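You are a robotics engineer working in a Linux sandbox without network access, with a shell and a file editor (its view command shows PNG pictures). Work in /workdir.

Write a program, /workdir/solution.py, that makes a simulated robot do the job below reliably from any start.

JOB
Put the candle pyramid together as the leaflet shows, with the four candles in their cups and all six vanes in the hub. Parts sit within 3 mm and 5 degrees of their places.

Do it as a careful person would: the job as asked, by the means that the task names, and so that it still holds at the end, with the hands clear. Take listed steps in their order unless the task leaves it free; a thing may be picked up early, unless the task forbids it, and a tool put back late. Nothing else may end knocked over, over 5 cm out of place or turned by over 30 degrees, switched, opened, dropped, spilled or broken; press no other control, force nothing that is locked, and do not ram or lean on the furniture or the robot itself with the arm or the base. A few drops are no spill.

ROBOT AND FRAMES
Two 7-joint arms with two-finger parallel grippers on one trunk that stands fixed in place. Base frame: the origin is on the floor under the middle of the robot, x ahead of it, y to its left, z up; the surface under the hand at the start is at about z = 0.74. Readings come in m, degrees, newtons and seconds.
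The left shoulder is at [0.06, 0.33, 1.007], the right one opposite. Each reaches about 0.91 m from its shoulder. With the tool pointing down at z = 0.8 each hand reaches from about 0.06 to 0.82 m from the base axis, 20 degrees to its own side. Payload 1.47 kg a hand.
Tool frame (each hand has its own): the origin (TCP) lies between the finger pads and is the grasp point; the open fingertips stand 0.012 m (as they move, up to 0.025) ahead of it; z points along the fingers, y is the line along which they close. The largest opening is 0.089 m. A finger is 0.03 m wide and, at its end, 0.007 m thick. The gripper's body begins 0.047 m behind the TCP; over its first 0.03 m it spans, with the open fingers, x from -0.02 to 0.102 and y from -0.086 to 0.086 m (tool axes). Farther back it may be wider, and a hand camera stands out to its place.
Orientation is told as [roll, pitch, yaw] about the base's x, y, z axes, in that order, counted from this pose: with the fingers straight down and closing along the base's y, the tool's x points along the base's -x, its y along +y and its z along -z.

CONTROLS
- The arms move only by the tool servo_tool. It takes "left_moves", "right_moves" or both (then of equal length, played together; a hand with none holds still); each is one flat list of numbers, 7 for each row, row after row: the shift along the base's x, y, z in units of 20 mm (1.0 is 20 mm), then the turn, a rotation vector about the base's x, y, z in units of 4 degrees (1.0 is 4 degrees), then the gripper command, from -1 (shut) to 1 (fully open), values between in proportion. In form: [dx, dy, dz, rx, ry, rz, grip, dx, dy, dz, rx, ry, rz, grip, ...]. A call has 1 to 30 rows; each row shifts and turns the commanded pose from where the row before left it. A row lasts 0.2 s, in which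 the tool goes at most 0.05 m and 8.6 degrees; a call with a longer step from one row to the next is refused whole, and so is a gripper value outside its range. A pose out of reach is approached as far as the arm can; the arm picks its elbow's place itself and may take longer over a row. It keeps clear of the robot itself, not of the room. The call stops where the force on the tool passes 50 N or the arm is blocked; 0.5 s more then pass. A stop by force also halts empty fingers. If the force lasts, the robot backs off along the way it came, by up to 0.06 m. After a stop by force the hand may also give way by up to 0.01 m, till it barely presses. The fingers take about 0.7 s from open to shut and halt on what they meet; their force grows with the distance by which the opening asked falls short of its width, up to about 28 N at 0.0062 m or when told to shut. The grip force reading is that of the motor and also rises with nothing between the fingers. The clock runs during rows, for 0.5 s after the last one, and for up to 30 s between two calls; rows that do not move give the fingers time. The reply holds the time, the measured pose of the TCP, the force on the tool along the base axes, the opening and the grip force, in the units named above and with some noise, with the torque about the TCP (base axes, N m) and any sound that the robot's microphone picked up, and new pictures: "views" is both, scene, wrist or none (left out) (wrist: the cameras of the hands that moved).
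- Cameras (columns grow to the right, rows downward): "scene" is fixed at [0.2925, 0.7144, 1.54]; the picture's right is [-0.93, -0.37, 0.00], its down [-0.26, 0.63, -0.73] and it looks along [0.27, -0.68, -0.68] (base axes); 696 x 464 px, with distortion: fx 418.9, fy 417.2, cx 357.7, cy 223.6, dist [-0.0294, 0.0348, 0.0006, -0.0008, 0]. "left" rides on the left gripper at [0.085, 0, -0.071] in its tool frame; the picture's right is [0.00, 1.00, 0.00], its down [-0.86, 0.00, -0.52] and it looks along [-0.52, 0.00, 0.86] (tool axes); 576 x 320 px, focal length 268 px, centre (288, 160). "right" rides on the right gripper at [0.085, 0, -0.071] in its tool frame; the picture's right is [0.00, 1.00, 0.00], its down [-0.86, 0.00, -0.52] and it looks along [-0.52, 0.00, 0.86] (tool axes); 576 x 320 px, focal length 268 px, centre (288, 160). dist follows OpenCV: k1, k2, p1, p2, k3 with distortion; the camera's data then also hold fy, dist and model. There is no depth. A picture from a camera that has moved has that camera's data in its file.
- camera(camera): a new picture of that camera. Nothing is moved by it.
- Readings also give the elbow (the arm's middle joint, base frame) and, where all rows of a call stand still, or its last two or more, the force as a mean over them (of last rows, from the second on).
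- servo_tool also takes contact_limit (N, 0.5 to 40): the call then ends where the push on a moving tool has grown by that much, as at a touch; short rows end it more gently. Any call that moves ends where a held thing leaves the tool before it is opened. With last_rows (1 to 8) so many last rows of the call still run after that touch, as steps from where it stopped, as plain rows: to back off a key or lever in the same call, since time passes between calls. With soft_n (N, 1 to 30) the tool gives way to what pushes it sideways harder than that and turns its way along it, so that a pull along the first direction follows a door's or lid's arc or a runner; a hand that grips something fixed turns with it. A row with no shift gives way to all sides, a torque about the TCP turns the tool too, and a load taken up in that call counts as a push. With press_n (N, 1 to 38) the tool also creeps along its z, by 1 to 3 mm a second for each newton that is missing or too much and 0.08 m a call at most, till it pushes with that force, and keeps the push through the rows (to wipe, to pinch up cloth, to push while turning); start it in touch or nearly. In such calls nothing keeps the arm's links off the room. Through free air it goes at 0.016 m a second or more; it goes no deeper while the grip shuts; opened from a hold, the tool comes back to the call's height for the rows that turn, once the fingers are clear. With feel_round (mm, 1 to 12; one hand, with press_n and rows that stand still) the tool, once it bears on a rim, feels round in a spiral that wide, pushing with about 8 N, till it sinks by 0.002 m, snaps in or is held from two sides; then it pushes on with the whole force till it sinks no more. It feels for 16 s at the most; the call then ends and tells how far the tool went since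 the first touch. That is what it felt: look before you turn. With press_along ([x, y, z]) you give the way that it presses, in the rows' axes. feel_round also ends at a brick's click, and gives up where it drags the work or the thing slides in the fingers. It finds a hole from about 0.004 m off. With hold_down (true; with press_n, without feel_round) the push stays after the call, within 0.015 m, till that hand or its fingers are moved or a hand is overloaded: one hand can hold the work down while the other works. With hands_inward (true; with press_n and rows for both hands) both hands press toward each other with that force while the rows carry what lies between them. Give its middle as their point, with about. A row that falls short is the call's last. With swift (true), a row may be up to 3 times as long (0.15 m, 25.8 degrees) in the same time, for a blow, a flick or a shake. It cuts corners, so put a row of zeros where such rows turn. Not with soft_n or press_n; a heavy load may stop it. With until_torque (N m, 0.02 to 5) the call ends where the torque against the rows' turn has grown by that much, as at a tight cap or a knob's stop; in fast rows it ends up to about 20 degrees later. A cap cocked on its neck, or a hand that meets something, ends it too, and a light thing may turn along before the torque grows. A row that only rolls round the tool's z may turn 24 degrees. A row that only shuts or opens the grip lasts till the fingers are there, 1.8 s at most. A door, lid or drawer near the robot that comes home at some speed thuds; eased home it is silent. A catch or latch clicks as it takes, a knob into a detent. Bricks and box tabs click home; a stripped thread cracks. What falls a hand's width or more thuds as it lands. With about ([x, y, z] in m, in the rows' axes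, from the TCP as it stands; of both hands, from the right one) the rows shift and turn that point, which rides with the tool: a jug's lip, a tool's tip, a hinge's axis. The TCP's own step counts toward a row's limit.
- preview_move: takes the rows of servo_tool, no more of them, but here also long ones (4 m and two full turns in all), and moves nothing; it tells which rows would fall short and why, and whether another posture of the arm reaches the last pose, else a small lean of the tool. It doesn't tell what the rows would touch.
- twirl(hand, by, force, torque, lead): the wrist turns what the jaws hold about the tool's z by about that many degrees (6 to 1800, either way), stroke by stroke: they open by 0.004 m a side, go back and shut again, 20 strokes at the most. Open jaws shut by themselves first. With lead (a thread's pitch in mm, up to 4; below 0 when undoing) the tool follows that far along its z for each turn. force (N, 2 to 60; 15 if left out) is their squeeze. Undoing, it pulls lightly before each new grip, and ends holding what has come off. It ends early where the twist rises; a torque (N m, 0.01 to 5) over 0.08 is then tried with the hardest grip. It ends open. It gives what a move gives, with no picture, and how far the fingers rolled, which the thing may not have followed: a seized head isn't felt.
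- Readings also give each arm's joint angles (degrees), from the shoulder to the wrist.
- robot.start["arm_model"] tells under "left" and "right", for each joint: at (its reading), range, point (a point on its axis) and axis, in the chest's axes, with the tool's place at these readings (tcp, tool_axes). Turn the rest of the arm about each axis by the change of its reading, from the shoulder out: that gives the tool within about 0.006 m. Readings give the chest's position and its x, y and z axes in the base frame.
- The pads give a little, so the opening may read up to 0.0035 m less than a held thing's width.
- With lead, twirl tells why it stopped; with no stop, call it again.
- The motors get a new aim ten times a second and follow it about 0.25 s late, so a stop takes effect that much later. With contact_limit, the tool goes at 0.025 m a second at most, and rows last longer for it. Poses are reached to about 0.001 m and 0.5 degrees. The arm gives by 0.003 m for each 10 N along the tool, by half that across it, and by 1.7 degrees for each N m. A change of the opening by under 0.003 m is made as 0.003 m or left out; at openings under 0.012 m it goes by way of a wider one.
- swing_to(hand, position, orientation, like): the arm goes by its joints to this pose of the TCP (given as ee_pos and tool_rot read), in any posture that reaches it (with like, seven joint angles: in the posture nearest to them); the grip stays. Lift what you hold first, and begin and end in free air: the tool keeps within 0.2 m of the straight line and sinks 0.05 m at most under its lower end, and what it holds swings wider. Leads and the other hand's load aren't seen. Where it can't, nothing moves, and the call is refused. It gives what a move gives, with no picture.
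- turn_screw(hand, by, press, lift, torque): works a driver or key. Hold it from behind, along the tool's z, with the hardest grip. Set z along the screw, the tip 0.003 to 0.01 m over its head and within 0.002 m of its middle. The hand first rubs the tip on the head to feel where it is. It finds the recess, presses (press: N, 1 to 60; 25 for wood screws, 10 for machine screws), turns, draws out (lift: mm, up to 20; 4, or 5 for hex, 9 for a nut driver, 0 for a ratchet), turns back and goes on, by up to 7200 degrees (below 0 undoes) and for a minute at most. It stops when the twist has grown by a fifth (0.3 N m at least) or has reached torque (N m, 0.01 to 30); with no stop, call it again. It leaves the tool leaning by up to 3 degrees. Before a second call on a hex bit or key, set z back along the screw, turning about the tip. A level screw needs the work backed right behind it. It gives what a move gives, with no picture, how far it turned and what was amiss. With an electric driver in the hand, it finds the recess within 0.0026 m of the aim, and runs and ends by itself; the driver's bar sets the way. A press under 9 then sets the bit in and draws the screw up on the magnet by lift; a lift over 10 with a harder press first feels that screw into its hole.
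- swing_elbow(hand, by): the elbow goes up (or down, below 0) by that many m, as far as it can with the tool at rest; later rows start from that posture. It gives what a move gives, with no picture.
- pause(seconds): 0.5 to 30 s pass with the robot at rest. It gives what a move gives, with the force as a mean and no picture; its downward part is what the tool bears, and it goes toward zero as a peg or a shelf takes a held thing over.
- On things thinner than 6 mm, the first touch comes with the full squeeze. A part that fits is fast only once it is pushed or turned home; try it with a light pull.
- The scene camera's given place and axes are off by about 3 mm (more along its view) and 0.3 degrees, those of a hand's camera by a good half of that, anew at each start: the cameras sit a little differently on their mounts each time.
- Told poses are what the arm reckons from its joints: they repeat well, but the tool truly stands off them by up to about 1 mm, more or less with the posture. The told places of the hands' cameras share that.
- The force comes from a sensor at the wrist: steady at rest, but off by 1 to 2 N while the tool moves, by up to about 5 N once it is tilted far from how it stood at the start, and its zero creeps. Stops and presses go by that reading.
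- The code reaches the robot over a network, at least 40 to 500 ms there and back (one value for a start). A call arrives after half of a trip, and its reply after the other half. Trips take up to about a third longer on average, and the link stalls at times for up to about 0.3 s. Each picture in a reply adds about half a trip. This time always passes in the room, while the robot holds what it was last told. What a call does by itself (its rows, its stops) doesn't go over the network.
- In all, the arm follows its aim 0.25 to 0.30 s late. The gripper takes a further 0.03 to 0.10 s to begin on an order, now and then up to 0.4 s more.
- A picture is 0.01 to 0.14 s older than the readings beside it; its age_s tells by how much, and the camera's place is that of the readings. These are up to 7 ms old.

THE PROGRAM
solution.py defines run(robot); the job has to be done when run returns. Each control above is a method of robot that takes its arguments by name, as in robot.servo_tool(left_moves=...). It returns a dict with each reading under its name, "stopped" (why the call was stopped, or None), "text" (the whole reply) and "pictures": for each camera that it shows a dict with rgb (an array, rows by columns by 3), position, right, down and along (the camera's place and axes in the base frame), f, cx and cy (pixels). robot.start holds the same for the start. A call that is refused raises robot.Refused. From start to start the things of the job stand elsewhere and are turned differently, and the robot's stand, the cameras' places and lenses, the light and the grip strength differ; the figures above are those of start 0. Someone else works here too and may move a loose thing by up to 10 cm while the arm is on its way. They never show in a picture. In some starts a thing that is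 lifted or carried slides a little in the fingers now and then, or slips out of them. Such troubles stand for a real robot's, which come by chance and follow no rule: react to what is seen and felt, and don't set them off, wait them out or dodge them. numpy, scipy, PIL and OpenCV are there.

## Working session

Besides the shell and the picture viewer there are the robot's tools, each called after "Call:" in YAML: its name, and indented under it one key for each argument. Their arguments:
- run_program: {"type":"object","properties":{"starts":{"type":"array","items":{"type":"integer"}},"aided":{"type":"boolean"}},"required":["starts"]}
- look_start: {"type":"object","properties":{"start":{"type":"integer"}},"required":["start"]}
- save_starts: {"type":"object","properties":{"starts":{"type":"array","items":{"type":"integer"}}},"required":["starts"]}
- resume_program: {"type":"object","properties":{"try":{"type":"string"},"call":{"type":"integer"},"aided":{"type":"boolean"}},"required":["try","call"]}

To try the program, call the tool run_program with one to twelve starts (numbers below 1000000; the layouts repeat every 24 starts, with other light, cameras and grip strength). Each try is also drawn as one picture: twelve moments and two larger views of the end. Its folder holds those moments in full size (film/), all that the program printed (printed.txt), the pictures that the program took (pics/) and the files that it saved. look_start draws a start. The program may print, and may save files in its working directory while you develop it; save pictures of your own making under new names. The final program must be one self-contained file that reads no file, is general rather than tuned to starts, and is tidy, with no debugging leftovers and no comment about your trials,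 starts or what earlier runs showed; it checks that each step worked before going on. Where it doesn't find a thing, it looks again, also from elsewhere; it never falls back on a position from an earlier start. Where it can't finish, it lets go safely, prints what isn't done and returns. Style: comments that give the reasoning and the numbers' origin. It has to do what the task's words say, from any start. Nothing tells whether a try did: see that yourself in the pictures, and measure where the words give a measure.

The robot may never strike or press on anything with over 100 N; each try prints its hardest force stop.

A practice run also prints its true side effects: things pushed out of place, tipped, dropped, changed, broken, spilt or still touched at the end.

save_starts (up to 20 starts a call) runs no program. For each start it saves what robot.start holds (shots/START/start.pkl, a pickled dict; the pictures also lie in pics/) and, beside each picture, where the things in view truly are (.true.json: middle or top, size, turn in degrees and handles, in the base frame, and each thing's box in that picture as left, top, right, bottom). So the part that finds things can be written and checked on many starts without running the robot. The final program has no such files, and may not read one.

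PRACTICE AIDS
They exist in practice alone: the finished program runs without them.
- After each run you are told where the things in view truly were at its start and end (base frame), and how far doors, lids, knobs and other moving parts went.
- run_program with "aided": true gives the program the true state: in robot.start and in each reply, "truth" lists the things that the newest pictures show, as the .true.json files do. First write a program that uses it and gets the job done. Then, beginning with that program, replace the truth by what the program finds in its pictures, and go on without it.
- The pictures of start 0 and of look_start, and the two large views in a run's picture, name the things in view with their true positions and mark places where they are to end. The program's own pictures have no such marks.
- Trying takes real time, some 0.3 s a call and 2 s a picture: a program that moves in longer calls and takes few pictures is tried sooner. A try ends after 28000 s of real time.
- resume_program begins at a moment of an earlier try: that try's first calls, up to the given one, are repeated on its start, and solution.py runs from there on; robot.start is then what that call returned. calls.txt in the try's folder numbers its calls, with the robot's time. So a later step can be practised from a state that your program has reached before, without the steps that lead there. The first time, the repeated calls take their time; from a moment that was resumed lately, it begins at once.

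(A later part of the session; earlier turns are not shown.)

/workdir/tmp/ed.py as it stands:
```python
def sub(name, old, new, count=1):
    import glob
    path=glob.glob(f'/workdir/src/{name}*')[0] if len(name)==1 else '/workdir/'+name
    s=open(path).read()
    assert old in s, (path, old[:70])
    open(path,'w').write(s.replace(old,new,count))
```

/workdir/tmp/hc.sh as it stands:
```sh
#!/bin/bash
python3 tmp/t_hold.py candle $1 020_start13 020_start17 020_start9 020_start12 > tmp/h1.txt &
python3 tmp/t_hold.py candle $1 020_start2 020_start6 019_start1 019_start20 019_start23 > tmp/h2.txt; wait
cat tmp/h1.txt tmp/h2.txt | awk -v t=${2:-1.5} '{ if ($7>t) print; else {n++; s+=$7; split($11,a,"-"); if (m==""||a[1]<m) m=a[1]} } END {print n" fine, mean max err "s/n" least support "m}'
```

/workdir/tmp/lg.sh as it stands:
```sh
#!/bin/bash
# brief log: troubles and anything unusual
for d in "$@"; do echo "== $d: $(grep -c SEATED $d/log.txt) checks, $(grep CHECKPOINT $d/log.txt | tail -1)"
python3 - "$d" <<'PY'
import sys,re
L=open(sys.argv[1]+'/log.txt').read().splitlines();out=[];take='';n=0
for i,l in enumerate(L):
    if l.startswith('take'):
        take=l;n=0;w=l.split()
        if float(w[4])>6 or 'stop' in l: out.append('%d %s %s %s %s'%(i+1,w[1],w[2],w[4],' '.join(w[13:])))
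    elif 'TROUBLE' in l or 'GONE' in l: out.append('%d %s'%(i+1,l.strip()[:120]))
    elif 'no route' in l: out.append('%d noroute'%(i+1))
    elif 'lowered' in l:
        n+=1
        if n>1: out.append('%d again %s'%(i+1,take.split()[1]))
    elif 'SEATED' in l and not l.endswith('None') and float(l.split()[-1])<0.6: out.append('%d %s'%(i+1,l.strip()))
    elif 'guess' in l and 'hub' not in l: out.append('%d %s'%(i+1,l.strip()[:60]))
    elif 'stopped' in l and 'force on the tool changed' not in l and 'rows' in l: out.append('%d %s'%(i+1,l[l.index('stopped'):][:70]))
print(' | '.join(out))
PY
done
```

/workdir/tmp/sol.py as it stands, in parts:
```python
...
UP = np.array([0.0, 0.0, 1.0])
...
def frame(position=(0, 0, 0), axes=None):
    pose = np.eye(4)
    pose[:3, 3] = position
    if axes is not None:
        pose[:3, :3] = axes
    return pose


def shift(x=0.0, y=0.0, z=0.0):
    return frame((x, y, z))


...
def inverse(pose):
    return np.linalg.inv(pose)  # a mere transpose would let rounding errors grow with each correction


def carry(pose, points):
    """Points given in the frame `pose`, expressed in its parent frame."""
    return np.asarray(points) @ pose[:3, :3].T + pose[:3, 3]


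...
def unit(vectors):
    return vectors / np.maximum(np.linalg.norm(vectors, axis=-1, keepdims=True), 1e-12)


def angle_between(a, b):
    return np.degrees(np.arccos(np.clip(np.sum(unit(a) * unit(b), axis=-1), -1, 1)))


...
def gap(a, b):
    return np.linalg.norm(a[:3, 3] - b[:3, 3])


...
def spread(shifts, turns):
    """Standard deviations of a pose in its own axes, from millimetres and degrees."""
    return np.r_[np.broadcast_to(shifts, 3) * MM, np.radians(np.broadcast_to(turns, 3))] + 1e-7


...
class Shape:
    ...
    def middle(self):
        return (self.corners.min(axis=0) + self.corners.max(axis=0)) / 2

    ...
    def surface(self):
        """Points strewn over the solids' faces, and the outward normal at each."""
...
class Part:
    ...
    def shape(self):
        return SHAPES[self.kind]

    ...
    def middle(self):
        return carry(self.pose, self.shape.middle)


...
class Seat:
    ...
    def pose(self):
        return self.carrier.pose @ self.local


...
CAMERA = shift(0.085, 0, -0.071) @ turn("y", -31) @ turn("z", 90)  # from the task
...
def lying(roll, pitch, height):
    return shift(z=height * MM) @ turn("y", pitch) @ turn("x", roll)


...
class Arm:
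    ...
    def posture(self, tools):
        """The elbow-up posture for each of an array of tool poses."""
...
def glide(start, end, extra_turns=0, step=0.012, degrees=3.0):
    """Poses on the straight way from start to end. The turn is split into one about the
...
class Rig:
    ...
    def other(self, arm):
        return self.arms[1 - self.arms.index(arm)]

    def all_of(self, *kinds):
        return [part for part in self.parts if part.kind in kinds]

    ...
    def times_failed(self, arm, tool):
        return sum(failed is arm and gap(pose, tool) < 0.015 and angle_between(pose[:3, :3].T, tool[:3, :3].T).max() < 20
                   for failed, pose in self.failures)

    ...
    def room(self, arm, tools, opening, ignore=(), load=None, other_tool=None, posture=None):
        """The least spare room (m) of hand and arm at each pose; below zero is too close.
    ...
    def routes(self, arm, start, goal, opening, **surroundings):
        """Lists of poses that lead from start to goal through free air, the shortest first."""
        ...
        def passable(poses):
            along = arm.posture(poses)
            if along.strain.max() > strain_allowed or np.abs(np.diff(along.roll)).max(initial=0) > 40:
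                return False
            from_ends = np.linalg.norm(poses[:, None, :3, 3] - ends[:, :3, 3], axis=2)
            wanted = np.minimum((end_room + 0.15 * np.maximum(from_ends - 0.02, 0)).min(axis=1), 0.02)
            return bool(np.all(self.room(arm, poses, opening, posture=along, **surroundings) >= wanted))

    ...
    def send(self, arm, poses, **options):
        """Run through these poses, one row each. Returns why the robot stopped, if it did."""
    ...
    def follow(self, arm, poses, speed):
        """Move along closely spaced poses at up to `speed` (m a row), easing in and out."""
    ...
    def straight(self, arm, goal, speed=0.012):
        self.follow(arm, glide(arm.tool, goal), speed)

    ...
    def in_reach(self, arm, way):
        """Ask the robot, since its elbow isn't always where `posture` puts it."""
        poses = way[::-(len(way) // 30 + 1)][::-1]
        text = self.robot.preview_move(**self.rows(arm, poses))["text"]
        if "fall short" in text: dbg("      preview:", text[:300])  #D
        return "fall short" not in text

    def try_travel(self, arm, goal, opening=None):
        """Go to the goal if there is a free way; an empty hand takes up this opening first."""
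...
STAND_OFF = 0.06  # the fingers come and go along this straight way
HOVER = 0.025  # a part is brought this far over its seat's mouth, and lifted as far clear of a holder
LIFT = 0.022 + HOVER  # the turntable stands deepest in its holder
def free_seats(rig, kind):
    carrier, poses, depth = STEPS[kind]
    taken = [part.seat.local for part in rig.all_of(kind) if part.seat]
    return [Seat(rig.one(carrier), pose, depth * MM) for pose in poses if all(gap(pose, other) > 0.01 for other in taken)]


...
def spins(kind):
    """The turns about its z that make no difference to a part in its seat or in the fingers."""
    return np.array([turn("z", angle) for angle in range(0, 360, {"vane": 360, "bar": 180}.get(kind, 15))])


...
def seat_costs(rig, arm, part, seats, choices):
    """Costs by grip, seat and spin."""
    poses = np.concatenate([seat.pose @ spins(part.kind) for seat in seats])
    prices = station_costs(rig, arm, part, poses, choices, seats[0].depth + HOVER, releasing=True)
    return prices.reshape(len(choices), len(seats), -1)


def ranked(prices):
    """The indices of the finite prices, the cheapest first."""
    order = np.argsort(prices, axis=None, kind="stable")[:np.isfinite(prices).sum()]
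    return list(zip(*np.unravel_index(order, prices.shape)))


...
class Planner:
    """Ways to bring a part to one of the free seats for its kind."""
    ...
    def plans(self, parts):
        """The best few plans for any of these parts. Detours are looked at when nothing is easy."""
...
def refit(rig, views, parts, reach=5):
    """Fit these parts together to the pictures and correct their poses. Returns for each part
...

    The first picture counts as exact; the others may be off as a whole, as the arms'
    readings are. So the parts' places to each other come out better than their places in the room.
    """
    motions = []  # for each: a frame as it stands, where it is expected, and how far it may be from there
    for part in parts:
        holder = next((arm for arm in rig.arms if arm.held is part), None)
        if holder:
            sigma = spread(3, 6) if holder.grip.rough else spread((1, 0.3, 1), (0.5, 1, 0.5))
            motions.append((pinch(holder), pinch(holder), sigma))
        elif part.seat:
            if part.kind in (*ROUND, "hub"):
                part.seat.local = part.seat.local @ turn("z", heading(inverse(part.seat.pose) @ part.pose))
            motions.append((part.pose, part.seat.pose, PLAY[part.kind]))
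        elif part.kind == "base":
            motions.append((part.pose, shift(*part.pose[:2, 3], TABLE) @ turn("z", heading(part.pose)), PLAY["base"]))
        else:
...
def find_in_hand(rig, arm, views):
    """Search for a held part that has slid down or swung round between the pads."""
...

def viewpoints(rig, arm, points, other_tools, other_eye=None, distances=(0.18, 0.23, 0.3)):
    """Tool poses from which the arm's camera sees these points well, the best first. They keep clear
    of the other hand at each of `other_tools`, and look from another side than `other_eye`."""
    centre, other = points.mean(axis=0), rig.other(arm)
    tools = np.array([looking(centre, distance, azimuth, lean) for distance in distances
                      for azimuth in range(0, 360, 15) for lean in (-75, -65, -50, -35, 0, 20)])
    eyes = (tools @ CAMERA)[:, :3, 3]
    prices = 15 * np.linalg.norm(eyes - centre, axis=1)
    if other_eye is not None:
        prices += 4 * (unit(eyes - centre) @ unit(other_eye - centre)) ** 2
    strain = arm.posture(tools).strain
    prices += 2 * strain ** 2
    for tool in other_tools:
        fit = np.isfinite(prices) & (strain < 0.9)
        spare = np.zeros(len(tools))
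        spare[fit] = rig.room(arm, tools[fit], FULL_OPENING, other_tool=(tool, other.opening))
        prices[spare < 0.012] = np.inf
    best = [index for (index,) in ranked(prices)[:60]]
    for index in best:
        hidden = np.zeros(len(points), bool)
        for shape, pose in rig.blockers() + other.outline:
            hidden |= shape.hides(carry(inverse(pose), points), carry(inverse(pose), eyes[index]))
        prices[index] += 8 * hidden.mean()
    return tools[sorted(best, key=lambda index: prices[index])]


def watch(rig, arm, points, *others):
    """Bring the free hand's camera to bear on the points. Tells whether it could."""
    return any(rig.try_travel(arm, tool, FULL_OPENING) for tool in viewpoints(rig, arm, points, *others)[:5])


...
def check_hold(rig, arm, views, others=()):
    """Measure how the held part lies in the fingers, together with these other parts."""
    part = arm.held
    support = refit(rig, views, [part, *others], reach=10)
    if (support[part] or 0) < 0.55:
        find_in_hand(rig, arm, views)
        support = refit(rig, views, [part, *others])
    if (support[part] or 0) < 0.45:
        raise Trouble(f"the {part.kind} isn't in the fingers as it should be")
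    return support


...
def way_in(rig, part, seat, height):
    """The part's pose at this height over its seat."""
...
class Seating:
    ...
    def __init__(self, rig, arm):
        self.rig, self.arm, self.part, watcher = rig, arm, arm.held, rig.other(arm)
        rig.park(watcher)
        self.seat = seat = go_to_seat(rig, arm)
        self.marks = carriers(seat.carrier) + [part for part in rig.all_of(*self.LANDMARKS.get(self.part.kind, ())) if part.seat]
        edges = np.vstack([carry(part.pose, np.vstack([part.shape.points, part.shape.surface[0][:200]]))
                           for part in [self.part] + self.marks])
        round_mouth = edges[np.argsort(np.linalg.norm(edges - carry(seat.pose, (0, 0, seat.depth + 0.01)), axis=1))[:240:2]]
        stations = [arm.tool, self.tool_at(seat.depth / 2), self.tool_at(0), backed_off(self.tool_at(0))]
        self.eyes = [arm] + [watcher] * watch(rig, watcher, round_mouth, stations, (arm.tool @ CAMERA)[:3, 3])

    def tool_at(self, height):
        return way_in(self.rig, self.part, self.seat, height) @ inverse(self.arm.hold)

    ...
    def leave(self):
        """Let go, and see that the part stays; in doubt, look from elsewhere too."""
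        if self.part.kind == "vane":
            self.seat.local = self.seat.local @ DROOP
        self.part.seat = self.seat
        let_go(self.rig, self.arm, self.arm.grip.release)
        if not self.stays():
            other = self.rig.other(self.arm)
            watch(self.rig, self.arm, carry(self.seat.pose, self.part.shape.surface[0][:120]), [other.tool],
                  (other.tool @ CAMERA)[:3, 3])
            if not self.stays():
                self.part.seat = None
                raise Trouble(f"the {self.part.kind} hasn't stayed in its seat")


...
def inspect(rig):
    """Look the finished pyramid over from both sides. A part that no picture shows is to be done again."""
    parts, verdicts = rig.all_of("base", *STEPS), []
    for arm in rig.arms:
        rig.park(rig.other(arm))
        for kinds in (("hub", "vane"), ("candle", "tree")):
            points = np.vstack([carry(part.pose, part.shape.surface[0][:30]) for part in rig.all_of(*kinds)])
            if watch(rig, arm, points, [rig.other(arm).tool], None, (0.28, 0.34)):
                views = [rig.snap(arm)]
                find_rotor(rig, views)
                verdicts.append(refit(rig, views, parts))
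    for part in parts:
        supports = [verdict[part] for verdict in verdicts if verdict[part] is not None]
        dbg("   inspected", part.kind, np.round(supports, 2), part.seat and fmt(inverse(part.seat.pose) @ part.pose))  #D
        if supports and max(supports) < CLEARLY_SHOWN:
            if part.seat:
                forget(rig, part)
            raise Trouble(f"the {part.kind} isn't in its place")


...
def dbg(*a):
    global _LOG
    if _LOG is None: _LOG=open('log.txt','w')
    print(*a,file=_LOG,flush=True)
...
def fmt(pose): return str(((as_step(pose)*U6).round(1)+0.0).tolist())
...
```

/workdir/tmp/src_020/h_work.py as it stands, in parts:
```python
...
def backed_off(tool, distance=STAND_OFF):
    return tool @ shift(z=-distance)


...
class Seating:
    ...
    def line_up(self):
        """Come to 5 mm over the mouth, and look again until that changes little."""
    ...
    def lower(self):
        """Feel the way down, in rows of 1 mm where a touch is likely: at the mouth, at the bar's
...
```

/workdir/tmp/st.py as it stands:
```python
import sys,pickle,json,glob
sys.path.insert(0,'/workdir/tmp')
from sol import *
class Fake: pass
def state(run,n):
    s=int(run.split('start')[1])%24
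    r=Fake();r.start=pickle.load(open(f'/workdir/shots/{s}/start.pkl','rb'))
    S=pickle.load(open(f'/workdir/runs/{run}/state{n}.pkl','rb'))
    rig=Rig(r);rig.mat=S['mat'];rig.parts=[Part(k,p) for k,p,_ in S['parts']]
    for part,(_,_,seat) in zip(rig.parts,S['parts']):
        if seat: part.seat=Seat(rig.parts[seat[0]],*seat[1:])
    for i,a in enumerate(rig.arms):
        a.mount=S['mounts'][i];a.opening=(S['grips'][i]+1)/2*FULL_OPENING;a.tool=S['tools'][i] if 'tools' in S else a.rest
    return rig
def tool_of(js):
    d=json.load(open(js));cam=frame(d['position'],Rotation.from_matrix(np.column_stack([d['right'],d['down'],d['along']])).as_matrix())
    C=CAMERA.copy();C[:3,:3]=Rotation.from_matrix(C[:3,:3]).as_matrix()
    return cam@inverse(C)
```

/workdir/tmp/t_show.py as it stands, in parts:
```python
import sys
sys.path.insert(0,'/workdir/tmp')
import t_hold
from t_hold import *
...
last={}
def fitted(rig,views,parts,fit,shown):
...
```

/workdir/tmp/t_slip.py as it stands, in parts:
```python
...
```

```bash
cd /workdir && sed -n 518,545p runs/019_start20/log.txt | grep -v rows | cut -c1-170; python3 tmp/t_show.py candle 019_start20 518 0 1 >/dev/null
```

```text
take candle left price 2.0 grip [-5.0, 5.0, 66.3, 52.4, 126.5, -21.7] w 14  
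    fit 44 views [89] offs []
       candle    sup 0.89 n  92 fill 0.98 d [5.1, -2.8, -1.4, -0.1, 0.0, 0.0] T [5.9, -2.5, 1.1] tilt 0.1/0.0
   weight candle 0.30 True
    fit 45 views [90, 91] offs [[0.3, 2.1, 0.8]]
       candle    sup 0.57 n 207 fill 0.91 d [2.1, 0.1, -4.2, 0.0, 1.9, 0.0] T [-0.3, -1.7, 2.5] tilt 2.2/0.0
       base      sup 0.63 n 909 fill 0.62 d [1.3, -0.6, 0.2, 0.1, 0.0, -0.1] T [0.5, 0.0, -0.3] tilt 0.1/0.0
    fit 46 views [92, 93] offs [[0.3, 2.2, 0.6]]
       candle    sup 0.58 n 206 fill 0.91 d [0.4, 0.0, 0.1, -0.1, -0.4, 0.1] T [0.2, -1.5, 2.3] tilt 0.4/2.0
       base      sup 0.62 n 902 fill 0.60 d [0.0, 0.0, 0.3, 0.0, -0.1, -0.1] T [0.6, -0.0, -0.2] tilt 0.1/0.0
   lowered: [0.1, 0.2, -0.4, -0.2, -0.2, 0.2] F [-0.1  0.1  0.2]
    fit 47 views [94, 95] offs [[0.2, 1.9, 0.4]]
       candle    sup 0.57 n 139 fill 0.95 d [-1.6, 0.2, 1.4, -0.3, 5.2, 0.4] T [-0.8, -1.3, 3.2] tilt 5.0/2.0
       base      sup 0.63 n 959 fill 0.62 d [-0.2, -0.1, 0.4, -0.1, -0.2, 0.0] T [0.5, 0.3, -0.1] tilt 0.2/0.0
   measured [-1.3, 2.3, 1.6, 4.1, 3.2, 0.1] F [-0.1  0.3 -0.2]
```

View /workdir/tmp/v.png

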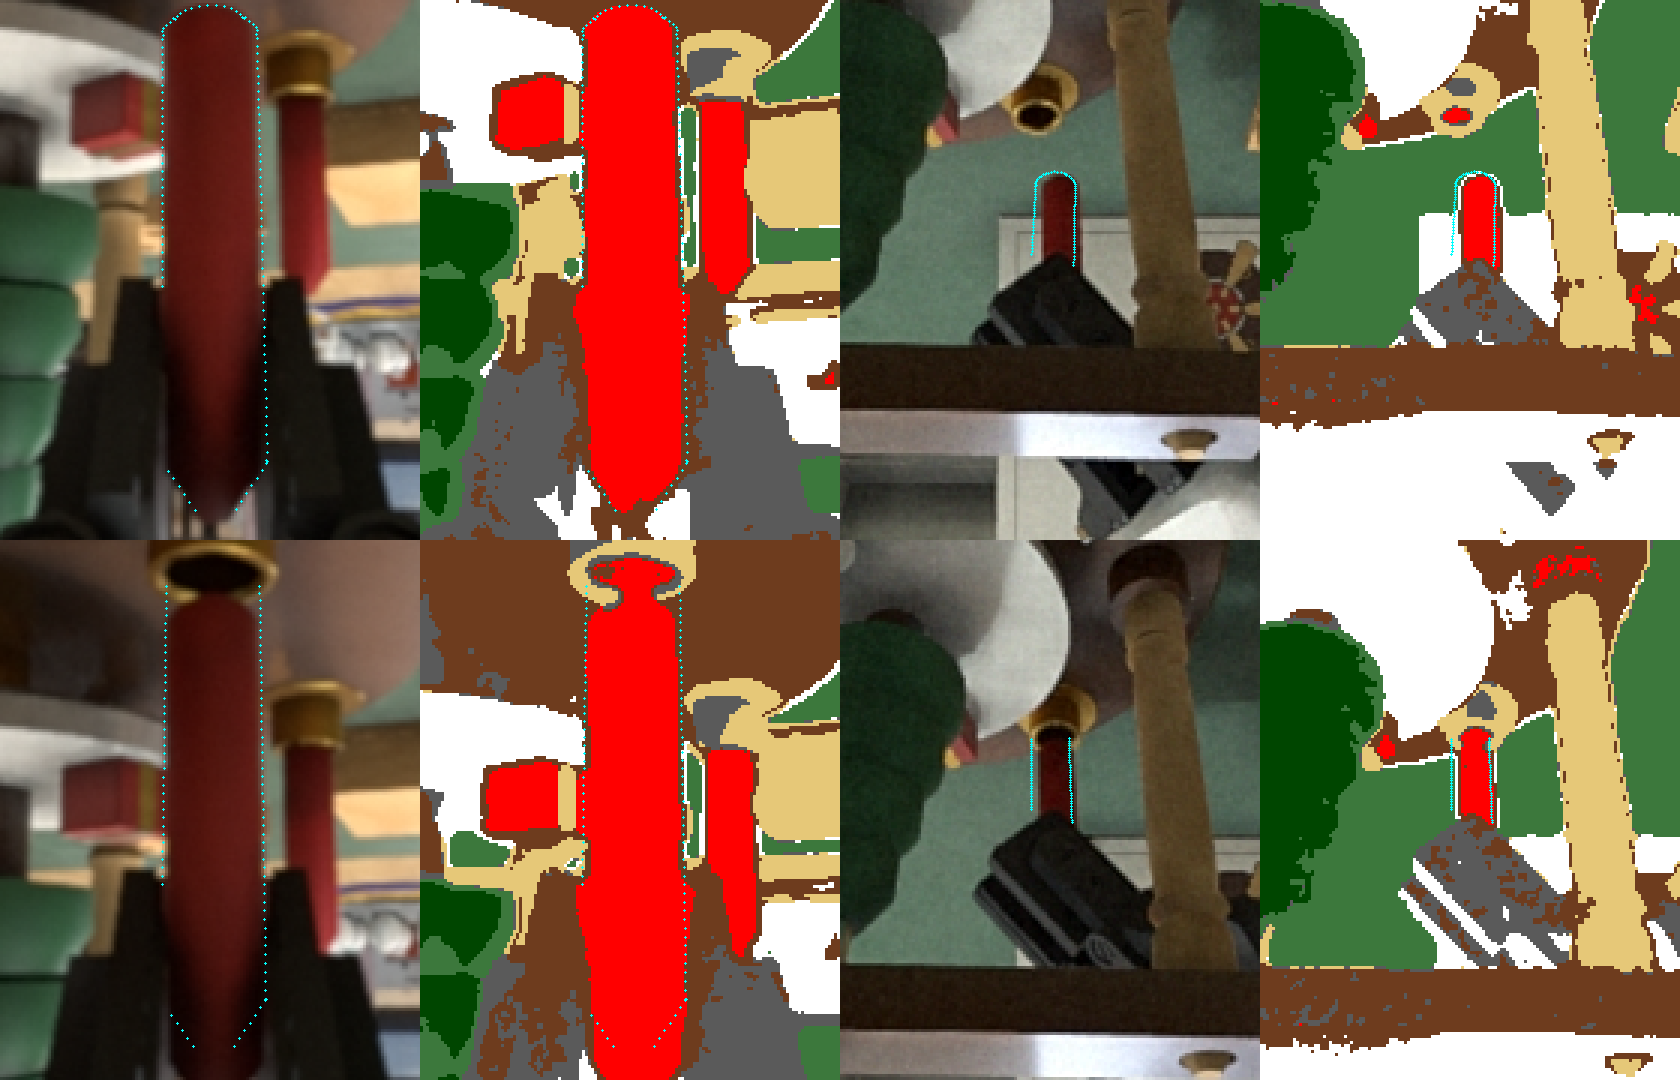

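```bash
cd /workdir && python3 - <<'E'
import sys; sys.path.insert(0,'/workdir/tmp')
from ed import sub
sub('g','spread((1, 0.3, 1), (0.5, 1, 0.5))','spread((2, 0.3, 2), (0.5, 1, 0.5))')
sub('h','''    if (support[part] or 0) < 0.55:
        find_in_hand(rig, arm, views)
        support = refit(rig, views, [part, *others])
    if (support[part] or 0) < 0.45:
''','''    if (support[part] or 0) < 0.6:
        hold = arm.hold
        find_in_hand(rig, arm, views)
        slipped = refit(rig, views, [part, *others])
        if (slipped[part] or 0) > (support[part] or 0) + 0.08:  # among so many guesses, one may fit a little better by chance
            support = slipped
        else:
            arm.hold, part.pose = hold, arm.tool @ hold
    if (support[part] or 0) < 0.45:
''')
sub('g','''def viewpoints(rig, arm, points, other_tools, other_eye=None, distances=(0.18, 0.23, 0.3)):
    """Tool poses from which the arm's camera sees these points well, the best first. They keep clear
    of the other hand at each of `other_tools`, and look from another side than `other_eye`."""
''','''def viewpoints(rig, arm, points, other_tools, distances=(0.18, 0.23, 0.3)):
    """Tool poses from which the arm's camera sees these points well, the best first. They keep clear
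    of the other hand at each of `other_tools`. They look along the line that its fingers close on,
    which shows what its own camera can't: how far away things are, and how a held part has swung."""
''')
sub('g','''    prices = 15 * np.linalg.norm(eyes - centre, axis=1)
    if other_eye is not None:
        prices += 4 * (unit(eyes - centre) @ unit(other_eye - centre)) ** 2
''','''    prices = 15 * np.linalg.norm(eyes - centre, axis=1) - 4 * np.abs(unit(eyes - centre) @ other.tool[:3, 1])
''')
sub('h','round_mouth, stations, (arm.tool @ CAMERA)[:3, 3])','round_mouth, stations)')
sub('h','''            other = self.rig.other(self.arm)
            watch(self.rig, self.arm, carry(self.seat.pose, self.part.shape.surface[0][:120]), [other.tool],
                  (other.tool @ CAMERA)[:3, 3])
''','''            watch(self.rig, self.arm, carry(self.seat.pose, self.part.shape.surface[0][:120]), [self.rig.other(self.arm).tool])
''')
sub('h','[rig.other(arm).tool], None, (0.28, 0.34))','[rig.other(arm).tool], (0.28, 0.34))')
E
python3 build.py; tmp/hc.sh 0 2 | cut -c1-230;  python3 tmp/t_slip.py candle 020_start13 020_start9 020_start12 020_start2 019_start20 019_start1
```

```text
start13 637 lean 60 max err 3.3 (was 21.3) sup 0.73-0.87 78[0.80 2/0] 79[0.82 8/5] 80[0.87 12/9] 81[0.82 16/14] 82[0.83 16/14] 83[0.82 18/16] 84[0.82 19/16] 85[0.79 23/20] 86[0.80 22/20]
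start17 484 lean 60 max err 3.1 (was 20.1) sup 0.68-0.88 39[0.74 3/0] 40[0.82 9/6] 41[0.81 12/9] 42[0.88 12/10] 43[0.78 12/10] 44[0.77 16/14] 45[0.81 20/17] 46[0.81 23/21] 47[0.76 23/21]
start17 706 lean 60 max err 4.5 (was 20.7) sup 0.59-0.85 85[0.78 2/0] 86[0.83 6/3] 87[0.83 9/7] 88[0.82 13/11] 89[0.76 13/11] 90[0.85 14/12] 91[0.81 16/15] 92[0.81 20/19] 93[0.78 20/19]
start20 518 lean -45 max err 2.6 (was 3.0) sup 0.56-0.65 45[0.65 2/0] 46[0.56 0/2] 47[0.65 1/2] 48[0.60 4/7] 49[0.57 0/2] 50[0.60 0/2]
34 fine, mean max err 0.85 least support 0.53
candle (3, 0) 12 median [0.1, 0.1, 0.4, 0.7] bad [[1.3, 0.2, 1.3, 0.8], [0.1, 0.2, 3.6, 0.6], [0.5, 7.2, 0.7, 0.6]]
candle (-3, 2) 12 median [0.1, 0.0, 0.4, 0.7] bad []
candle (7, -3) 12 median [0.4, 0.1, 1.3, 0.7] bad [[1.5, 0.3, 1.5, 0.8], [0.5, 0.2, 3.5, 0.6], [0.4, 0.1, 5.7, 0.6], [0.7, 0.0, 2.1, 0.7]]
candle (-8, -5) 12 median [0.2, 0.1, 0.7, 0.7] bad [[9.2, 0.6, 9.3, 0.8]]
candle (14, -9) 12 median [0.3, 0.2, 0.7, 0.7] bad [[1.3, 0.5, 4.4, 0.7], [1.8, 0.5, 2.0, 0.8], [0.9, 8.3, 2.4, 0.7], [1.4, 0.3, 10.3, 0.6]]
```

```bash
cd /workdir && tmp/lg.sh runs/020_start17 runs/019_start20; sed -n '1296,1335p;1425,1443p' runs/020_start17/log.txt | cut -c1-190
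```

```text
== runs/020_start17: 16 checks, CHECKPOINT 30 seated 16 t 1812.3 cpu 185
273 SEATED tree [0.2, -0.5, 0.1, -1.2, 1.4, 0.0] 0.57433105 | 393 again bar | 531 again candle | 536 guess candle [4.2, -0.1, -1.7, -0.2, 32.5, -0.5] [0.52, 0.55 | 555 again candle | 582 again candle | 587 guess candle [4.1, -0.1, 6.6, 0.0, 11.7, 0.4] [0.5, 0.48, 0. | 605 guess candle [-14.8, -0.5, 7.3, -0.8, 31.9, -1.3] [0.5, 0.47 | 610 again candle | 630 again candle | 639 TROUBLE found no way to a seat for the candle | 667 TROUBLE found no way to a seat for the candle | 754 again candle | 759 guess candle [5.6, 0.0, 3.8, -0.2, 35.8, -0.3] [0.48, 0.48,  | 770 again candle | 789 guess candle [6.2, -0.4, -3.4, -0.2, -24.3, -0.1] [0.57, 0.5 | 802 again candle | 863 guess candle [-6.8, 0.0, -2.5, 0.4, 17.0, 0.9] [0.53, 0.57,  | 868 again candle | 888 again candle | 897 TROUBLE found no way to a seat for the candle | 931 TROUBLE found no way to a seat for the candle | 968 noroute | 983 noroute | 1172 vane left 7.8 12 stop | 1190 TROUBLE the vane has rolled over where it was laid down | 1229 GONE vane [ 0.462 -0.154  0.747] | 1309 noroute | 1310 TROUBLE found no way to a seat for the vane | 1332 noroute | 1333 TROUBLE found no way to a seat for the vane | 1423 vane left 9.1 6 second | 1434 noroute | 1441 TROUBLE the right arm didn't get where it was sent (it fell short) | 1558 vane left 9.6 15 second | 1571 guess vane [0.9, 0.2, 0.8, -0.4, -0.6, 0.9] [0.49, 0.49, 0.4
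== runs/019_start20: 16 checks, CHECKPOINT 20 seated 16 t 1369.9 cpu 95
191 vane left 5.9 12 stop | 554 again candle | 612 TROUBLE the vane isn't where it was seen | 652 GONE vane [0.391 0.394 0.748] | 975 TROUBLE the left arm didn't get where it was sent (it fell short)
       vane      sup 0.78 n 671 fill 0.99 d [0.2, 0.1, 0.7, -0.4, 0.1, -0.4] T [-0.6, -0.1, -0.8] tilt 4.8/5.0
   SEATED vane [0.3, 0.0, 0.6, -0.3, 0.0, 0.2] 0.7430317
CHECKPOINT 22 seated 13 t 1376.0 cpu 131
         rows right 17 err [0.2, 0.0, -0.3, 0.0, -0.1, -0.1] F [-0.6  1.3 -0.6] w 88.6   t 1381.8
         rows left 14 err [-0.5, -0.5, -0.2, -0.2, 0.2, 0.0] F [0.3 1.3 0. ] w 28.1   t 1385.3
take vane left price 4.1 grip [-2.2, 0.0, 31.0, 178.5, 0.0, 23.5] w 12  
    fit 182 views [287] offs []
       vane      sup 0.78 n 274 fill 0.99 d [0.2, -0.4, -0.6, 0.0, -0.1, -0.4] T [0.0, 0.8, -1.4] tilt 3.3/3.0
         rows left 6 err [0.2, 1.0, -0.1, 0.3, -0.2, -0.4] F [ 0.3  1.3 -0.3] w 28.1   t 1388.7
         rows left 12 err [0.6, -0.7, 0.3, 0.0, 0.0, 0.0] F [0.3 1.5 0. ] w 28.1   t 1391.8
         rows left 3 err [-0.1, 0.1, 0.0, 0.0, 0.0, 0.0] F [0.2 1.6 0.1] w 11.9   t 1393.4
         rows left 9 err [-0.3, -0.2, 0.0, 0.0, 0.0, 0.1] F [ 0.3  1.4 -0.1] w 11.9   t 1395.8
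   weight vane 0.20 True
      no route left [ 0.654 -0.037  1.033]
TROUBLE found no way to a seat for the vane
CHECKPOINT 23 seated 13 t 1395.8 cpu 133
         rows left 22 err [-0.2, 0.6, 0.4, -0.1, 0.0, 0.0] F [ 0.3  1.5 -0.6] w 11.9   t 1403.4
         rows right 3 err [0.0, 0.0, 0.0, 0.0, 0.0, 0.0] F [-0.9  1.1 -0.5] w 88.6   t 1404.6
         rows right 10 err [-0.8, -0.4, 0.2, 0.0, -0.1, 0.2] F [-0.6  1.  -0.6] w 88.6   t 1407.3
         rows right 7 err [0.5, 0.4, -0.3, 0.3, 0.0, 0.0] F [-0.7  0.7 -0.6] w 88.6   t 1409.6
         rows right 7 err [-0.2, -0.5, 0.3, -0.3, 0.0, -0.2] F [-0.8  0.5 -0.8] w 88.6   t 1411.8
         rows right 10 err [0.2, -0.1, -0.7, 0.0, 0.1, 0.2] F [-0.4  0.4 -1. ] w 88.6   t 1414.6
         rows right 7 err [-0.6, -0.3, 0.0, 0.0, 0.2, -0.1] F [-0.6  0.5 -0.8] w 88.6   t 1416.8
         rows right 7 err [0.8, 0.5, 0.8, 0.1, -0.1, 0.0] F [-0.3  0.7 -0.2] w 88.6   t 1419.1
         rows right 15 err [0.5, 1.5, -0.6, 0.0, 0.1, 0.0] F [-0.4  1.  -0.4] w 88.6   t 1422.9
    fit 183 views [292, 291] offs [[-0.3, -0.3, 0.2]]
       base      sup 0.59 n 642 fill 0.80 d [0.7, 0.0, 0.5, 0.0, 0.0, -0.5] T [-0.1, -0.3, 0.0] tilt 0.0/0.0
      guess hub [0.2, -0.8, -1.0, 0.0, -0.5, 0.3] [0.66, 0.3, 0.54, 0.62, 0.66]
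    fit 184 views [290, 291, 292] offs [[0.2, 0.6, 0.3], [-0.3, 0.9, -0.1]]
       pillar block sup 0.85 n 558 fill 0.99 d [-0.2, 0.1, 0.2, 0.0, 0.0, -0.1] 
    fit 185 views [288, 289, 293, 290] offs [[-0.2, 0.0, 0.3], [-0.2, 0.4, -0.3], [-0.6, -0.1, 0.4]]
       candle block sup 0.76 n 649 fill 0.98 d [-0.1, 0.0, 0.3, 0.0, -0.1, 0.0] 
    fit 186 views [292] offs []
       vane      sup 0.70 n 343 fill 0.99 d [0.9, -1.2, 0.0, -1.0, 1.0, -0.4] 
    fit 187 views [291, 292, 290, 289] offs [[-0.0, 0.3, -0.5], [-0.1, -1.0, 0.1], [-0.3, -0.9, -0.3]]
       rest      sup 0.93 n 807 fill 1.00 d [-0.1, 0.3, 0.2, 0.1, -0.2, 0.0] 
      no route left [ 0.654 -0.037  1.034]
TROUBLE found no way to a seat for the vane
CHECKPOINT 24 seated 13 t 1422.9 cpu 135
         rows right 3 err [-0.1, -0.4, 0.0, 0.0, 0.1, 0.0] F [-0.4  1.  -0.5] w 88.6   t 1426.7
       vane      sup 0.74 n 386 fill 0.98 d [0.3, 2.0, -0.2, 0.5, -2.8, 0.2] 
         rows left 5 err [-0.9, 0.2, -0.1, -0.3, 0.1, -0.3] F [0.5 1.2 0.3] w 16.9   t 1545.5
         rows left 12 err [0.3, 0.4, 1.2, 0.0, 0.0, 0.0] F [0.3 0.8 0.2] w 16.9   t 1548.5
         rows left 3 err [0.8, 0.6, -1.6, 0.1, -0.1, 0.4] F [-0.8  1.4  4.6] w 2.9   t 1550.0
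         rows left 9 err [-1.0, -1.1, 1.2, 0.2, 0.0, 0.1] F [0.5 0.9 0.2] w 2.5   t 1552.4
   weight vane 0.00 False
         rows left 17 err [0.1, 0.5, 0.0, -0.3, -0.2, 0.0] F [ 0.9  1.1 -0.8] w 2.5   t 1557.9
      preview: right hand would fall short: row 25, 26 (row 25: the arm would meet the robot's body; short by 0.031 m and 0.0 degrees; no clear posture reaches the last pose from here; it do
      preview: right hand would fall short: row 27, 28 (row 27: the arm would meet the other arm; short by 0.031 m and 0.0 degrees; no clear posture reaches the last pose from here; it does 
      no route right [0.212 0.167 0.92 ]
         rows left 8 err [-0.2, -0.3, 0.6, 0.0, 0.2, 0.0] F [ 0.6  1.1 -0.8] w 2.5   t 1561.1
         rows right 22 err [0.8, 0.3, 0.0, 0.2, -0.1, -0.1] F [-1.5 -0.4 -0.8] w 28.1 ELB [-149.   16.  -47.]  t 1567.2
         rows right 1 err [0.0, 0.1, 0.1, 0.0, 0.0, 0.0] F [-1.6 -0.2 -1. ] w 28.1 ELB [-139.   14.  -40.]  t 1568.2
    fit 200 views [311, 312] offs [[-0.6, -0.1, 0.0]]
       vane      sup 0.74 n 676 fill 0.97 d [-0.5, 2.0, 1.3, 5.3, 0.2, 4.6] T [0.3, 0.8, -0.3] tilt 79.3/79.0
         rows right 6 err [4.3, 12.5, -28.4, 6.4, -2.2, -2.5] F [-1.5 -0.3 -1. ] w 28.1 ELB [-139.   14.  -40.]  t 1569.3
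TROUBLE the right arm didn't get where it was sent (it fell short)
CHECKPOINT 27 seated 14 t 1569.3 cpu 156
         rows right 22 err [-0.2, -0.2, 0.5, -0.2, 0.1, -0.4] F [-0.5  0.9 -0.7] w 28.1 ELB [-46. -76. -10.]  t 1575.1
```

```bash
cd /workdir && sed -n '968,976p' runs/019_start20/log.txt | cut -c1-190; cat > tmp/t_route.py <<'E'
import sys
sys.path.insert(0,'/workdir/tmp')
import sol
from st import *
sol.dbg=print
rig=state('020_start17',22)
arm=rig.arms[1];o=rig.arms[0];o.tool=o.rest
loose=[p for p in rig.all_of('vane') if not p.seat]
pl=Planner(rig,loose[0],free_seats(rig,'vane')).plans(loose)
for p in pl[:6]: print(p.arm.name,round(p.price,2),p.part.middle.round(3),fmt(p.grip.tool),bool(p.second))
p=pl[0];part=p.part
arm.held,arm.grip,arm.hold=part,p.grip,inverse(p.grip.tool);arm.opening=0.012
arm.tool=shift(z=LIFT)@part.pose@p.grip.tool;part.pose=arm.tool@arm.hold
seats=free_seats(rig,'vane');pr=seat_costs(rig,arm,part,seats,[arm.grip_now])[0];print(pr.T)
seat=seats[int(pr.argmin())]
goal=way_in(rig,part,seat,seat.depth+HOVER)@inverse(arm.hold)
ends=np.array([arm.tool,goal]);po=arm.posture(ends)
print(fmt(arm.tool),fmt(goal),po.strain,po.roll,rig.room(arm,ends,0.012,load=(part,arm.hold)))
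for e in (0,1,-1):
    w=glide(arm.tool,goal,e);a=arm.posture(w);print(e,a.strain[::4].round(1),a.roll[::4].round(),(rig.room(arm,w,0.012,load=(part,arm.hold))[::4]*1000).round())
for d in ((0,0,.025),(0,0,.05),(0,0,.11),(-.05,.03,.05),(-.1,.05,.05)):
    t=(frame(d)@goal)[None];print(d,arm.posture(t).strain,rig.room(arm,t,0.012,load=(part,arm.hold)))
print([len(w) for w in rig.routes(arm,arm.tool,goal,0.012,load=(part,arm.hold))])
E
python3 tmp/t_route.py
```

```text
    fit 97 views [178, 179] offs [[-0.3, 0.4, 0.6]]
       vane      sup 0.71 n 490 fill 0.96 d [-1.1, 0.3, 2.1, 0.1, -1.6, -0.2] T [0.4, 0.8, 0.5] tilt 69.3/69.0
         rows right 6 err [0.1, 0.0, 0.3, 0.2, 0.1, 0.0] F [ 3.2 -2.4  1. ] w 28.1   t 1283.3
         rows right 12 err [-0.1, 0.3, 0.0, -0.1, 0.0, 0.0] F [ 3.2 -2.5  1.2] w 28.1   t 1286.5
         rows right 3 err [0.0, 0.1, 0.1, 0.1, 0.0, 0.0] F [ 3.3 -2.4  1. ] w 12.0   t 1288.2
         rows left 3 err [0.0, 0.0, 0.0, 0.0, 0.0, 0.0] F [0.1 0.3 0. ] w 14.9 ELB [132.   8. -40.]  t 1289.8
         rows left 11 err [0.2, 0.1, 8.3, 0.0, 0.0, 0.0] F [ 0.3  0.4 -0.2] w 14.9 ELB [122.  -5. -32.]  t 1292.4
TROUBLE the left arm didn't get where it was sent (it fell short)
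CHECKPOINT 19 seated 15 t 1292.4 cpu 86
left 4.13 [0.773 0.373 0.762] [-2.2, 0.0, 31.0, 178.5, 0.0, 23.5] False
left 4.4 [0.773 0.373 0.762] [-4.2, 0.0, 31.0, 178.5, 0.0, 23.5] False
[[       inf        inf 2.44473419]]
[724.3, 373.0, 838.6, -179.1, -0.4, -18.2] [654.1, -36.6, 1032.8, 121.9, -118.7, 16.1] [2.43138186e-05 9.79605816e-01] [ 4.36332925 61.10544991] [0.02663869 0.01108332]
0 [0.  0.  0.  0.  0.  0.  0.1 0.3 0.5 0.8] [ 6. 13. 19. 26. 32. 38. 43. 49. 54. 59.] [ 30.  30.  30.  30.  30.  30.  14. -17. -10. -11.]
1 [0.  0.  0.  0.  0.  0.1 0.3 0.4 0.6 0.8 0.9 1.1 1.2 1.5 1.4 1.4 1.4 1.3
 1.3 1.2 1.1 1.1 1. ] [   0.  -17.  -33.  -49.  -64.  -78.  -90. -103. -115. -127. -138. -150.
 -163. -176.  171.  158.  145.  132.  119.  106.   93.   81.   68.] [ 29.  30.  30.  30.  30.  30.  30.  30.  30.  30.  30.  30.  30.  30.
  23.  13.  -4.  -5.  -8. -10.  -7. -12.   1.]
-1 [0.  0.  0.  0.  0.  0.  0.2 0.3 0.4 0.5 0.6 0.7 0.8 0.9 1.2 1.4 1.5 1.3
 1.1 1.1 1.  1.  0.9 0.8 0.7 0.6 0.5 0.5 0.4 0.3 0.3 0.3 0.4 0.4 0.5 0.6
 0.8 0.9] [   8.   22.   35.   48.   60.   71.   82.   93.  103.  113.  123.  133.
  142.  152.  162.  172. -178. -167. -157. -146. -136. -127. -117. -107.
  -96.  -86.  -75.  -64.  -53.  -41.  -28.  -15.   -2.   11.   23.   36.
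   48.   59.] [ 28.  30.  30.  30.  30.  30.  30.  30.  30.  30.  30.  30.  30.  30.
  30.  30.  30.  30.  30.  30.  30.  30.  30.  24.  14.   5.   6.   9.
  11.   1.  -5. -12.  -7.  -2.  -8. -12.  -3.   8.]
(0, 0, 0.025) [1.10266194] [0.02389948]
(0, 0, 0.05) [1.23652227] [0.03]
(0, 0, 0.11) [1.59338929] [0.03]
(-0.05, 0.03, 0.05) [0.62418236] [0.03]
(-0.1, 0.05, 0.05) [0.07319323] [0.03]
[]
```

```bash
cd /workdir && cat > tmp/e2.py <<'E'
import sys; sys.path.insert(0,'/workdir/tmp')
from ed import sub
sub('e','''                stops = [pose, pose @ shift(z=-back)]
                stops.append(frame(UP * rise / 2) @ stops[-1])
                stops.append(frame(UP * rise / 2 + inward * pull) @ stops[-1])
                way = np.concatenate([glide(a, b) for a, b in zip(stops, stops[1:])])
                if back + rise + pull and stops[-1][2, 3] < 1.32 and passable(way):
                    found.append((back + rise + pull, stops[-1], [pose, *way]))
''','''                backed = pose @ shift(z=-back)
                end = frame(UP * rise + inward * pull) @ backed
                # A stretched arm can't rise much before it draws in.
                for first_rise in {rise / 2, min(rise / 2, 0.005)} if back + rise + pull and end[2, 3] < 1.32 else []:
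                    stops = [pose, backed, frame(UP * first_rise) @ backed, end]
                    way = np.concatenate([glide(a, b) for a, b in zip(stops, stops[1:])])
                    if passable(way):
                        found.append((back + rise + pull, end, [pose, *way]))
                        break
''')
sub('e','for first_rise in {rise / 2, min(rise / 2, 0.005)} if','for first_rise in (rise / 2, rise / 20) if')
sub('e','''    def times_failed(self, arm, tool):
        return sum(failed is arm and gap(pose, tool) < 0.015 and angle_between(pose[:3, :3].T, tool[:3, :3].T).max() < 20
                   for failed, pose in self.failures)
''','''    def times_failed(self, arm, tools):
        """For each of an array of tool poses, how often one much like it has come to nothing."""
        return sum((np.linalg.norm(tools[..., :3, 3] - pose[:3, 3], axis=-1) < 0.015)
                   & (np.sum(tools[..., :3, :3] * pose[:3, :3], axis=-2).min(axis=-1) > np.cos(np.radians(20)))
                   for failed, pose in self.failures if failed is arm)
''')
sub('e',"# the arm and tool pose of each grip that came to nothing","# the arm and tool pose of each try at a part or a seat that came to nothing")
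sub('f','''                prices[open_ones] = np.maximum(prices[open_ones], price)
    return prices
''','''                prices[open_ones] = np.maximum(prices[open_ones], price)
    return prices + 3 * rig.times_failed(arm, tools)
''')
sub('f','''            for g, t in ranked(prices):
                grip = choices[g]
                again = self.rig.times_failed(arm, pose @ turns[t] @ grip.tool)
                found.append((prices[g, t] + grip.price + 3 * again, arm, grip, turns[t]))
''','''            found += [(prices[g, t] + choices[g].price, arm, choices[g], turns[t]) for g, t in ranked(prices)]
''')
sub('h','''    options = [(prices[s, t], replace(seats[s], local=seats[s].local @ spins(part.kind)[t])) for s, t in ranked(prices)]
    options.sort(key=lambda option: option[0] + 3 * rig.times_failed(arm, option[1].pose @ inverse(arm.hold)))
    for _, seat in options[:6]:
        if rig.try_travel(arm, way_in(rig, part, seat, seat.depth + HOVER) @ inverse(arm.hold)):
            return seat
''','''    for s, t in ranked(prices)[:6]:
        seat = replace(seats[s], local=seats[s].local @ spins(part.kind)[t])
        if rig.try_travel(arm, way_in(rig, part, seat, seat.depth + HOVER) @ inverse(arm.hold), then=seat.pose @ inverse(arm.hold)):
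            return seat
''')
sub('e','''    def try_travel(self, arm, goal, opening=None):
        """Go to the goal if there is a free way; an empty hand takes up this opening first."""
        load = (arm.held, arm.hold) if arm.held else None
        ways = self.routes(arm, arm.tool, goal, opening or arm.opening, load=load)
        way = next((way for way in ways if self.in_reach(arm, way)), None)
        if way is None:
            dbg("      no route", arm.name, goal[:3, 3].round(3))  #D
            return False
''','''    def try_travel(self, arm, goal, opening=None, then=None):
        """Go to the goal if there is a free way, and the arm can go on from there to the
        pose `then`. An empty hand takes up this opening on the way."""
        load = (arm.held, arm.hold) if arm.held else None
        onward = [] if then is None else list(glide(goal, then))
        ways = self.routes(arm, arm.tool, goal, opening or arm.opening, load=load)
        way = next((way for way in ways if self.in_reach(arm, way + onward)), None)
        if way is None:
            dbg("      no route", arm.name, goal[:3, 3].round(3))  #D
            self.failures += [(arm, pose) for pose in onward[-1:]]
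            return False
''')
sub('h','''            if rig.try_travel(plan.arm, backed_off(plan.part.pose @ plan.grip.tool), plan.grip.opening):
''','''            tool = plan.part.pose @ plan.grip.tool
            if rig.try_travel(plan.arm, backed_off(tool), plan.grip.opening, then=tool):
''')
sub('h','rig.failures.append((arm, part.pose @ grip.tool))  # until','rig.failures.append((arm, tool))  # until')
sub('h','rig.try_travel(taker, backed_off(pose @ second.tool), second.opening):','rig.try_travel(taker, backed_off(pose @ second.tool), second.opening, then=pose @ second.tool):')
sub('h','if rig.try_travel(arm, shift(z=LIFT) @ poses[index] @ grip.tool):','if rig.try_travel(arm, shift(z=LIFT) @ poses[index] @ grip.tool, then=poses[index] @ grip.tool):')
sub('e','''    def send(self, arm, poses, **options):
''','''    def send(self, arm, poses, slack=0.006, **options):
''')
sub('e','poses[first:first + 30][-1]) > 0.006:','poses[first:first + 30][-1]) > slack:')
sub('e','def follow(self, arm, poses, speed):','def follow(self, arm, poses, speed, slack=0.006):')
sub('e','self.send(arm, rows + [poses[-1]])','self.send(arm, rows + [poses[-1]], slack)')
sub('h','''    rig.straight(arm, backed_off(arm.tool), 0.008)
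''','''    rig.follow(arm, glide(arm.tool, backed_off(arm.tool)), 0.008, slack=STAND_OFF / 2)
''')
sub('h','''        """Come to 5 mm over the mouth, and look again until that changes little."""
        for _ in range(3):
''','''        """Come to 5 mm over the mouth, and look again until that changes little. Tells whether it got there."""
        for _ in range(4):
''')
sub('h','''np.linalg.norm(error[3:]) < np.radians(1):
                break
''','''np.linalg.norm(error[3:]) < np.radians(1):
                return True
        return False
''')
sub('h','''            self.line_up()
            self.lower()
''','''            if not self.line_up():
                break
            self.lower()
''')
sub('h','''                self.rig.failures.pop()
                return True
''','''                self.rig.failures.pop()
                return True
''')
E
python3 tmp/e2.py && python3 build.py && python3 tmp/t_route.py | tail -1; grep -n "class Seating" -A75 src/h_work.py | sed -n '52,72p'
```

```text
[57, 83, 92, 103]
221-        # A part that is let go under load may jump out again.
222-        self.rig.feel(self.arm, [UP * MM / 2, UP * MM])
223-
224-    def put_in(self):
225-        """Tells whether the part is in; if not, it is over the seat again."""
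226-        self.measure(search=True)
227-        if gap(self.arm.tool, self.tool_at(self.seat.depth + HOVER)) > 0.015:
228-            return False  # the seat has moved, or the part has slid: plan the way anew
229-        self.rig.failures.append((self.arm, self.tool_at(0)))  # until it has proved good
230-        for _ in range(3):
231-            if not self.line_up():
232-                break
233-            self.lower()
234-            self.measure()
235-            dbg("   measured", fmt(inverse(self.seat.pose) @ self.part.pose), "F", self.arm.force.round(1))  #D
236-            if sits(self.part, self.seat):
237-                self.rig.failures.pop()
238-                return True
239-            self.draw_out(0.005)
240-        self.draw_out(HOVER)
241-        return False
```

```bash
cd /workdir && python3 - <<'E'
import sys; sys.path.insert(0,'/workdir/tmp')
from ed import sub
sub('h','''        for _ in range(4):
            self.rig.straight(self.arm, self.tool_at(self.seat.depth + 0.005), 0.006)''','''        for degrees in (1, 1, 2, 3):
            self.rig.straight(self.arm, self.tool_at(self.seat.depth + 0.005), 0.006)''')
sub('h','< np.radians(1):\n                return True','< np.radians(degrees):\n                return True')
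sub('d','lying(90, -8, 7.1), lying(-32, 13, 14.7), lying(152, 4, 19.3)]}','lying(90, -8, 7.1), lying(152, 4, 19.3)]}')
sub('d','"vane": [lying(0, 3.4, 16)]}','"vane": [lying(0, 3.4, 16), lying(-32, 13, 14.7)]}')
E
python3 build.py; cat tmp/t_plan.py | head -50; grep -n CHECKPOINT runs/020_start17/log.txt | sed -n 8,12p; grep -n CHECKPOINT runs/020_start13/log.txt | sed -n 8,14p
```

```text
import sys,pickle,time
sys.path.insert(0,'/workdir/tmp')
from sol import *
class Fake: pass
def make(s):
    r=Fake();r.start=pickle.load(open(f'/workdir/shots/{s}/start.pkl','rb'))
    rig=Rig(r);P,rig.mat=pickle.load(open(f'/workdir/tmp/parts{s}.pkl','rb'))
    rig.parts=[Part(k,p) for k,p in P]
    for a in rig.arms: a.tool=a.rest
    for p in rig.all_of('vane'):
        if tilt(p.pose)>10: p.pose=shift(z=TABLE-carry(p.pose,p.shape.corners)[:,2].min())@p.pose
    return rig
def lean(g): return round(float(np.degrees(np.arctan2(g.tool[2,0],-g.tool[2,2]))))
if __name__=='__main__':
  for s in map(int,sys.argv[1:]):
    rig=make(s);out=[];t0=time.time()
    for v in rig.all_of('vane'):
        for plan in early_move(rig,v): out.append('EARLY%s'%v.middle[:2].round(2));v.pose=plan.stop;out.append(str(v.middle[:2].round(2)))
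    for kind in STEPS:
        while (seats:=free_seats(rig,kind)):
            loose=[p for p in rig.all_of(kind) if not p.seat]
            plan=next(iter(Planner(rig,loose[0],seats).plans(loose)),None)
            if not plan:
                p=loose[0]
                out.append('**NO %s at %s**'%(kind,p.middle[:2].round(2)));p.seat=seats[0];p.pose=seats[0].pose;continue
            tag='%s%s%s'%(kind[:2],plan.arm.name[0].upper(),'~' if plan.grip.rough else '')
            if plan.stop is not None:
                plan.part.pose=plan.stop;out.append(tag+'_STOP%s:%.1f'%(plan.part.middle[:2].round(2),plan.price));continue
            arm=rig.other(plan.arm) if plan.second else plan.arm;g=plan.second or plan.grip
            g0=min(grips(kind),key=lambda x:min(np.abs(S@x.tool-g.tool).max() for S in symmetries(kind)))
            c=seat_costs(rig,arm,plan.part,seats,[g0]);_,i,j=ranked(c)[0]
            plan.part.seat=seats[i];plan.part.pose=seats[i].pose@spins(kind)[j]
            if plan.price>(3.5 if not plan.second else 6) or plan.grip.rough: out.append('%s%s%d:%.1f'%(tag,'>' if plan.second else '',lean(g0),plan.price))
    print(s,'%.0fs'%(time.time()-t0),' '.join(out),flush=True)
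444:CHECKPOINT 8 seated 6 t 414.2 cpu 53
479:CHECKPOINT 9 seated 7 t 470.5 cpu 57
640:CHECKPOINT 10 seated 7 t 616.0 cpu 67
668:CHECKPOINT 11 seated 7 t 642.2 cpu 69
704:CHECKPOINT 12 seated 7 t 688.4 cpu 71
462:CHECKPOINT 8 seated 5 t 447.8 cpu 52
498:CHECKPOINT 9 seated 6 t 502.8 cpu 56
597:CHECKPOINT 10 seated 7 t 616.5 cpu 63
633:CHECKPOINT 11 seated 8 t 675.8 cpu 67
718:CHECKPOINT 12 seated 8 t 756.3 cpu 72
773:CHECKPOINT 13 seated 8 t 821.5 cpu 84
820:CHECKPOINT 14 seated 8 t 867.5 cpu 89
```

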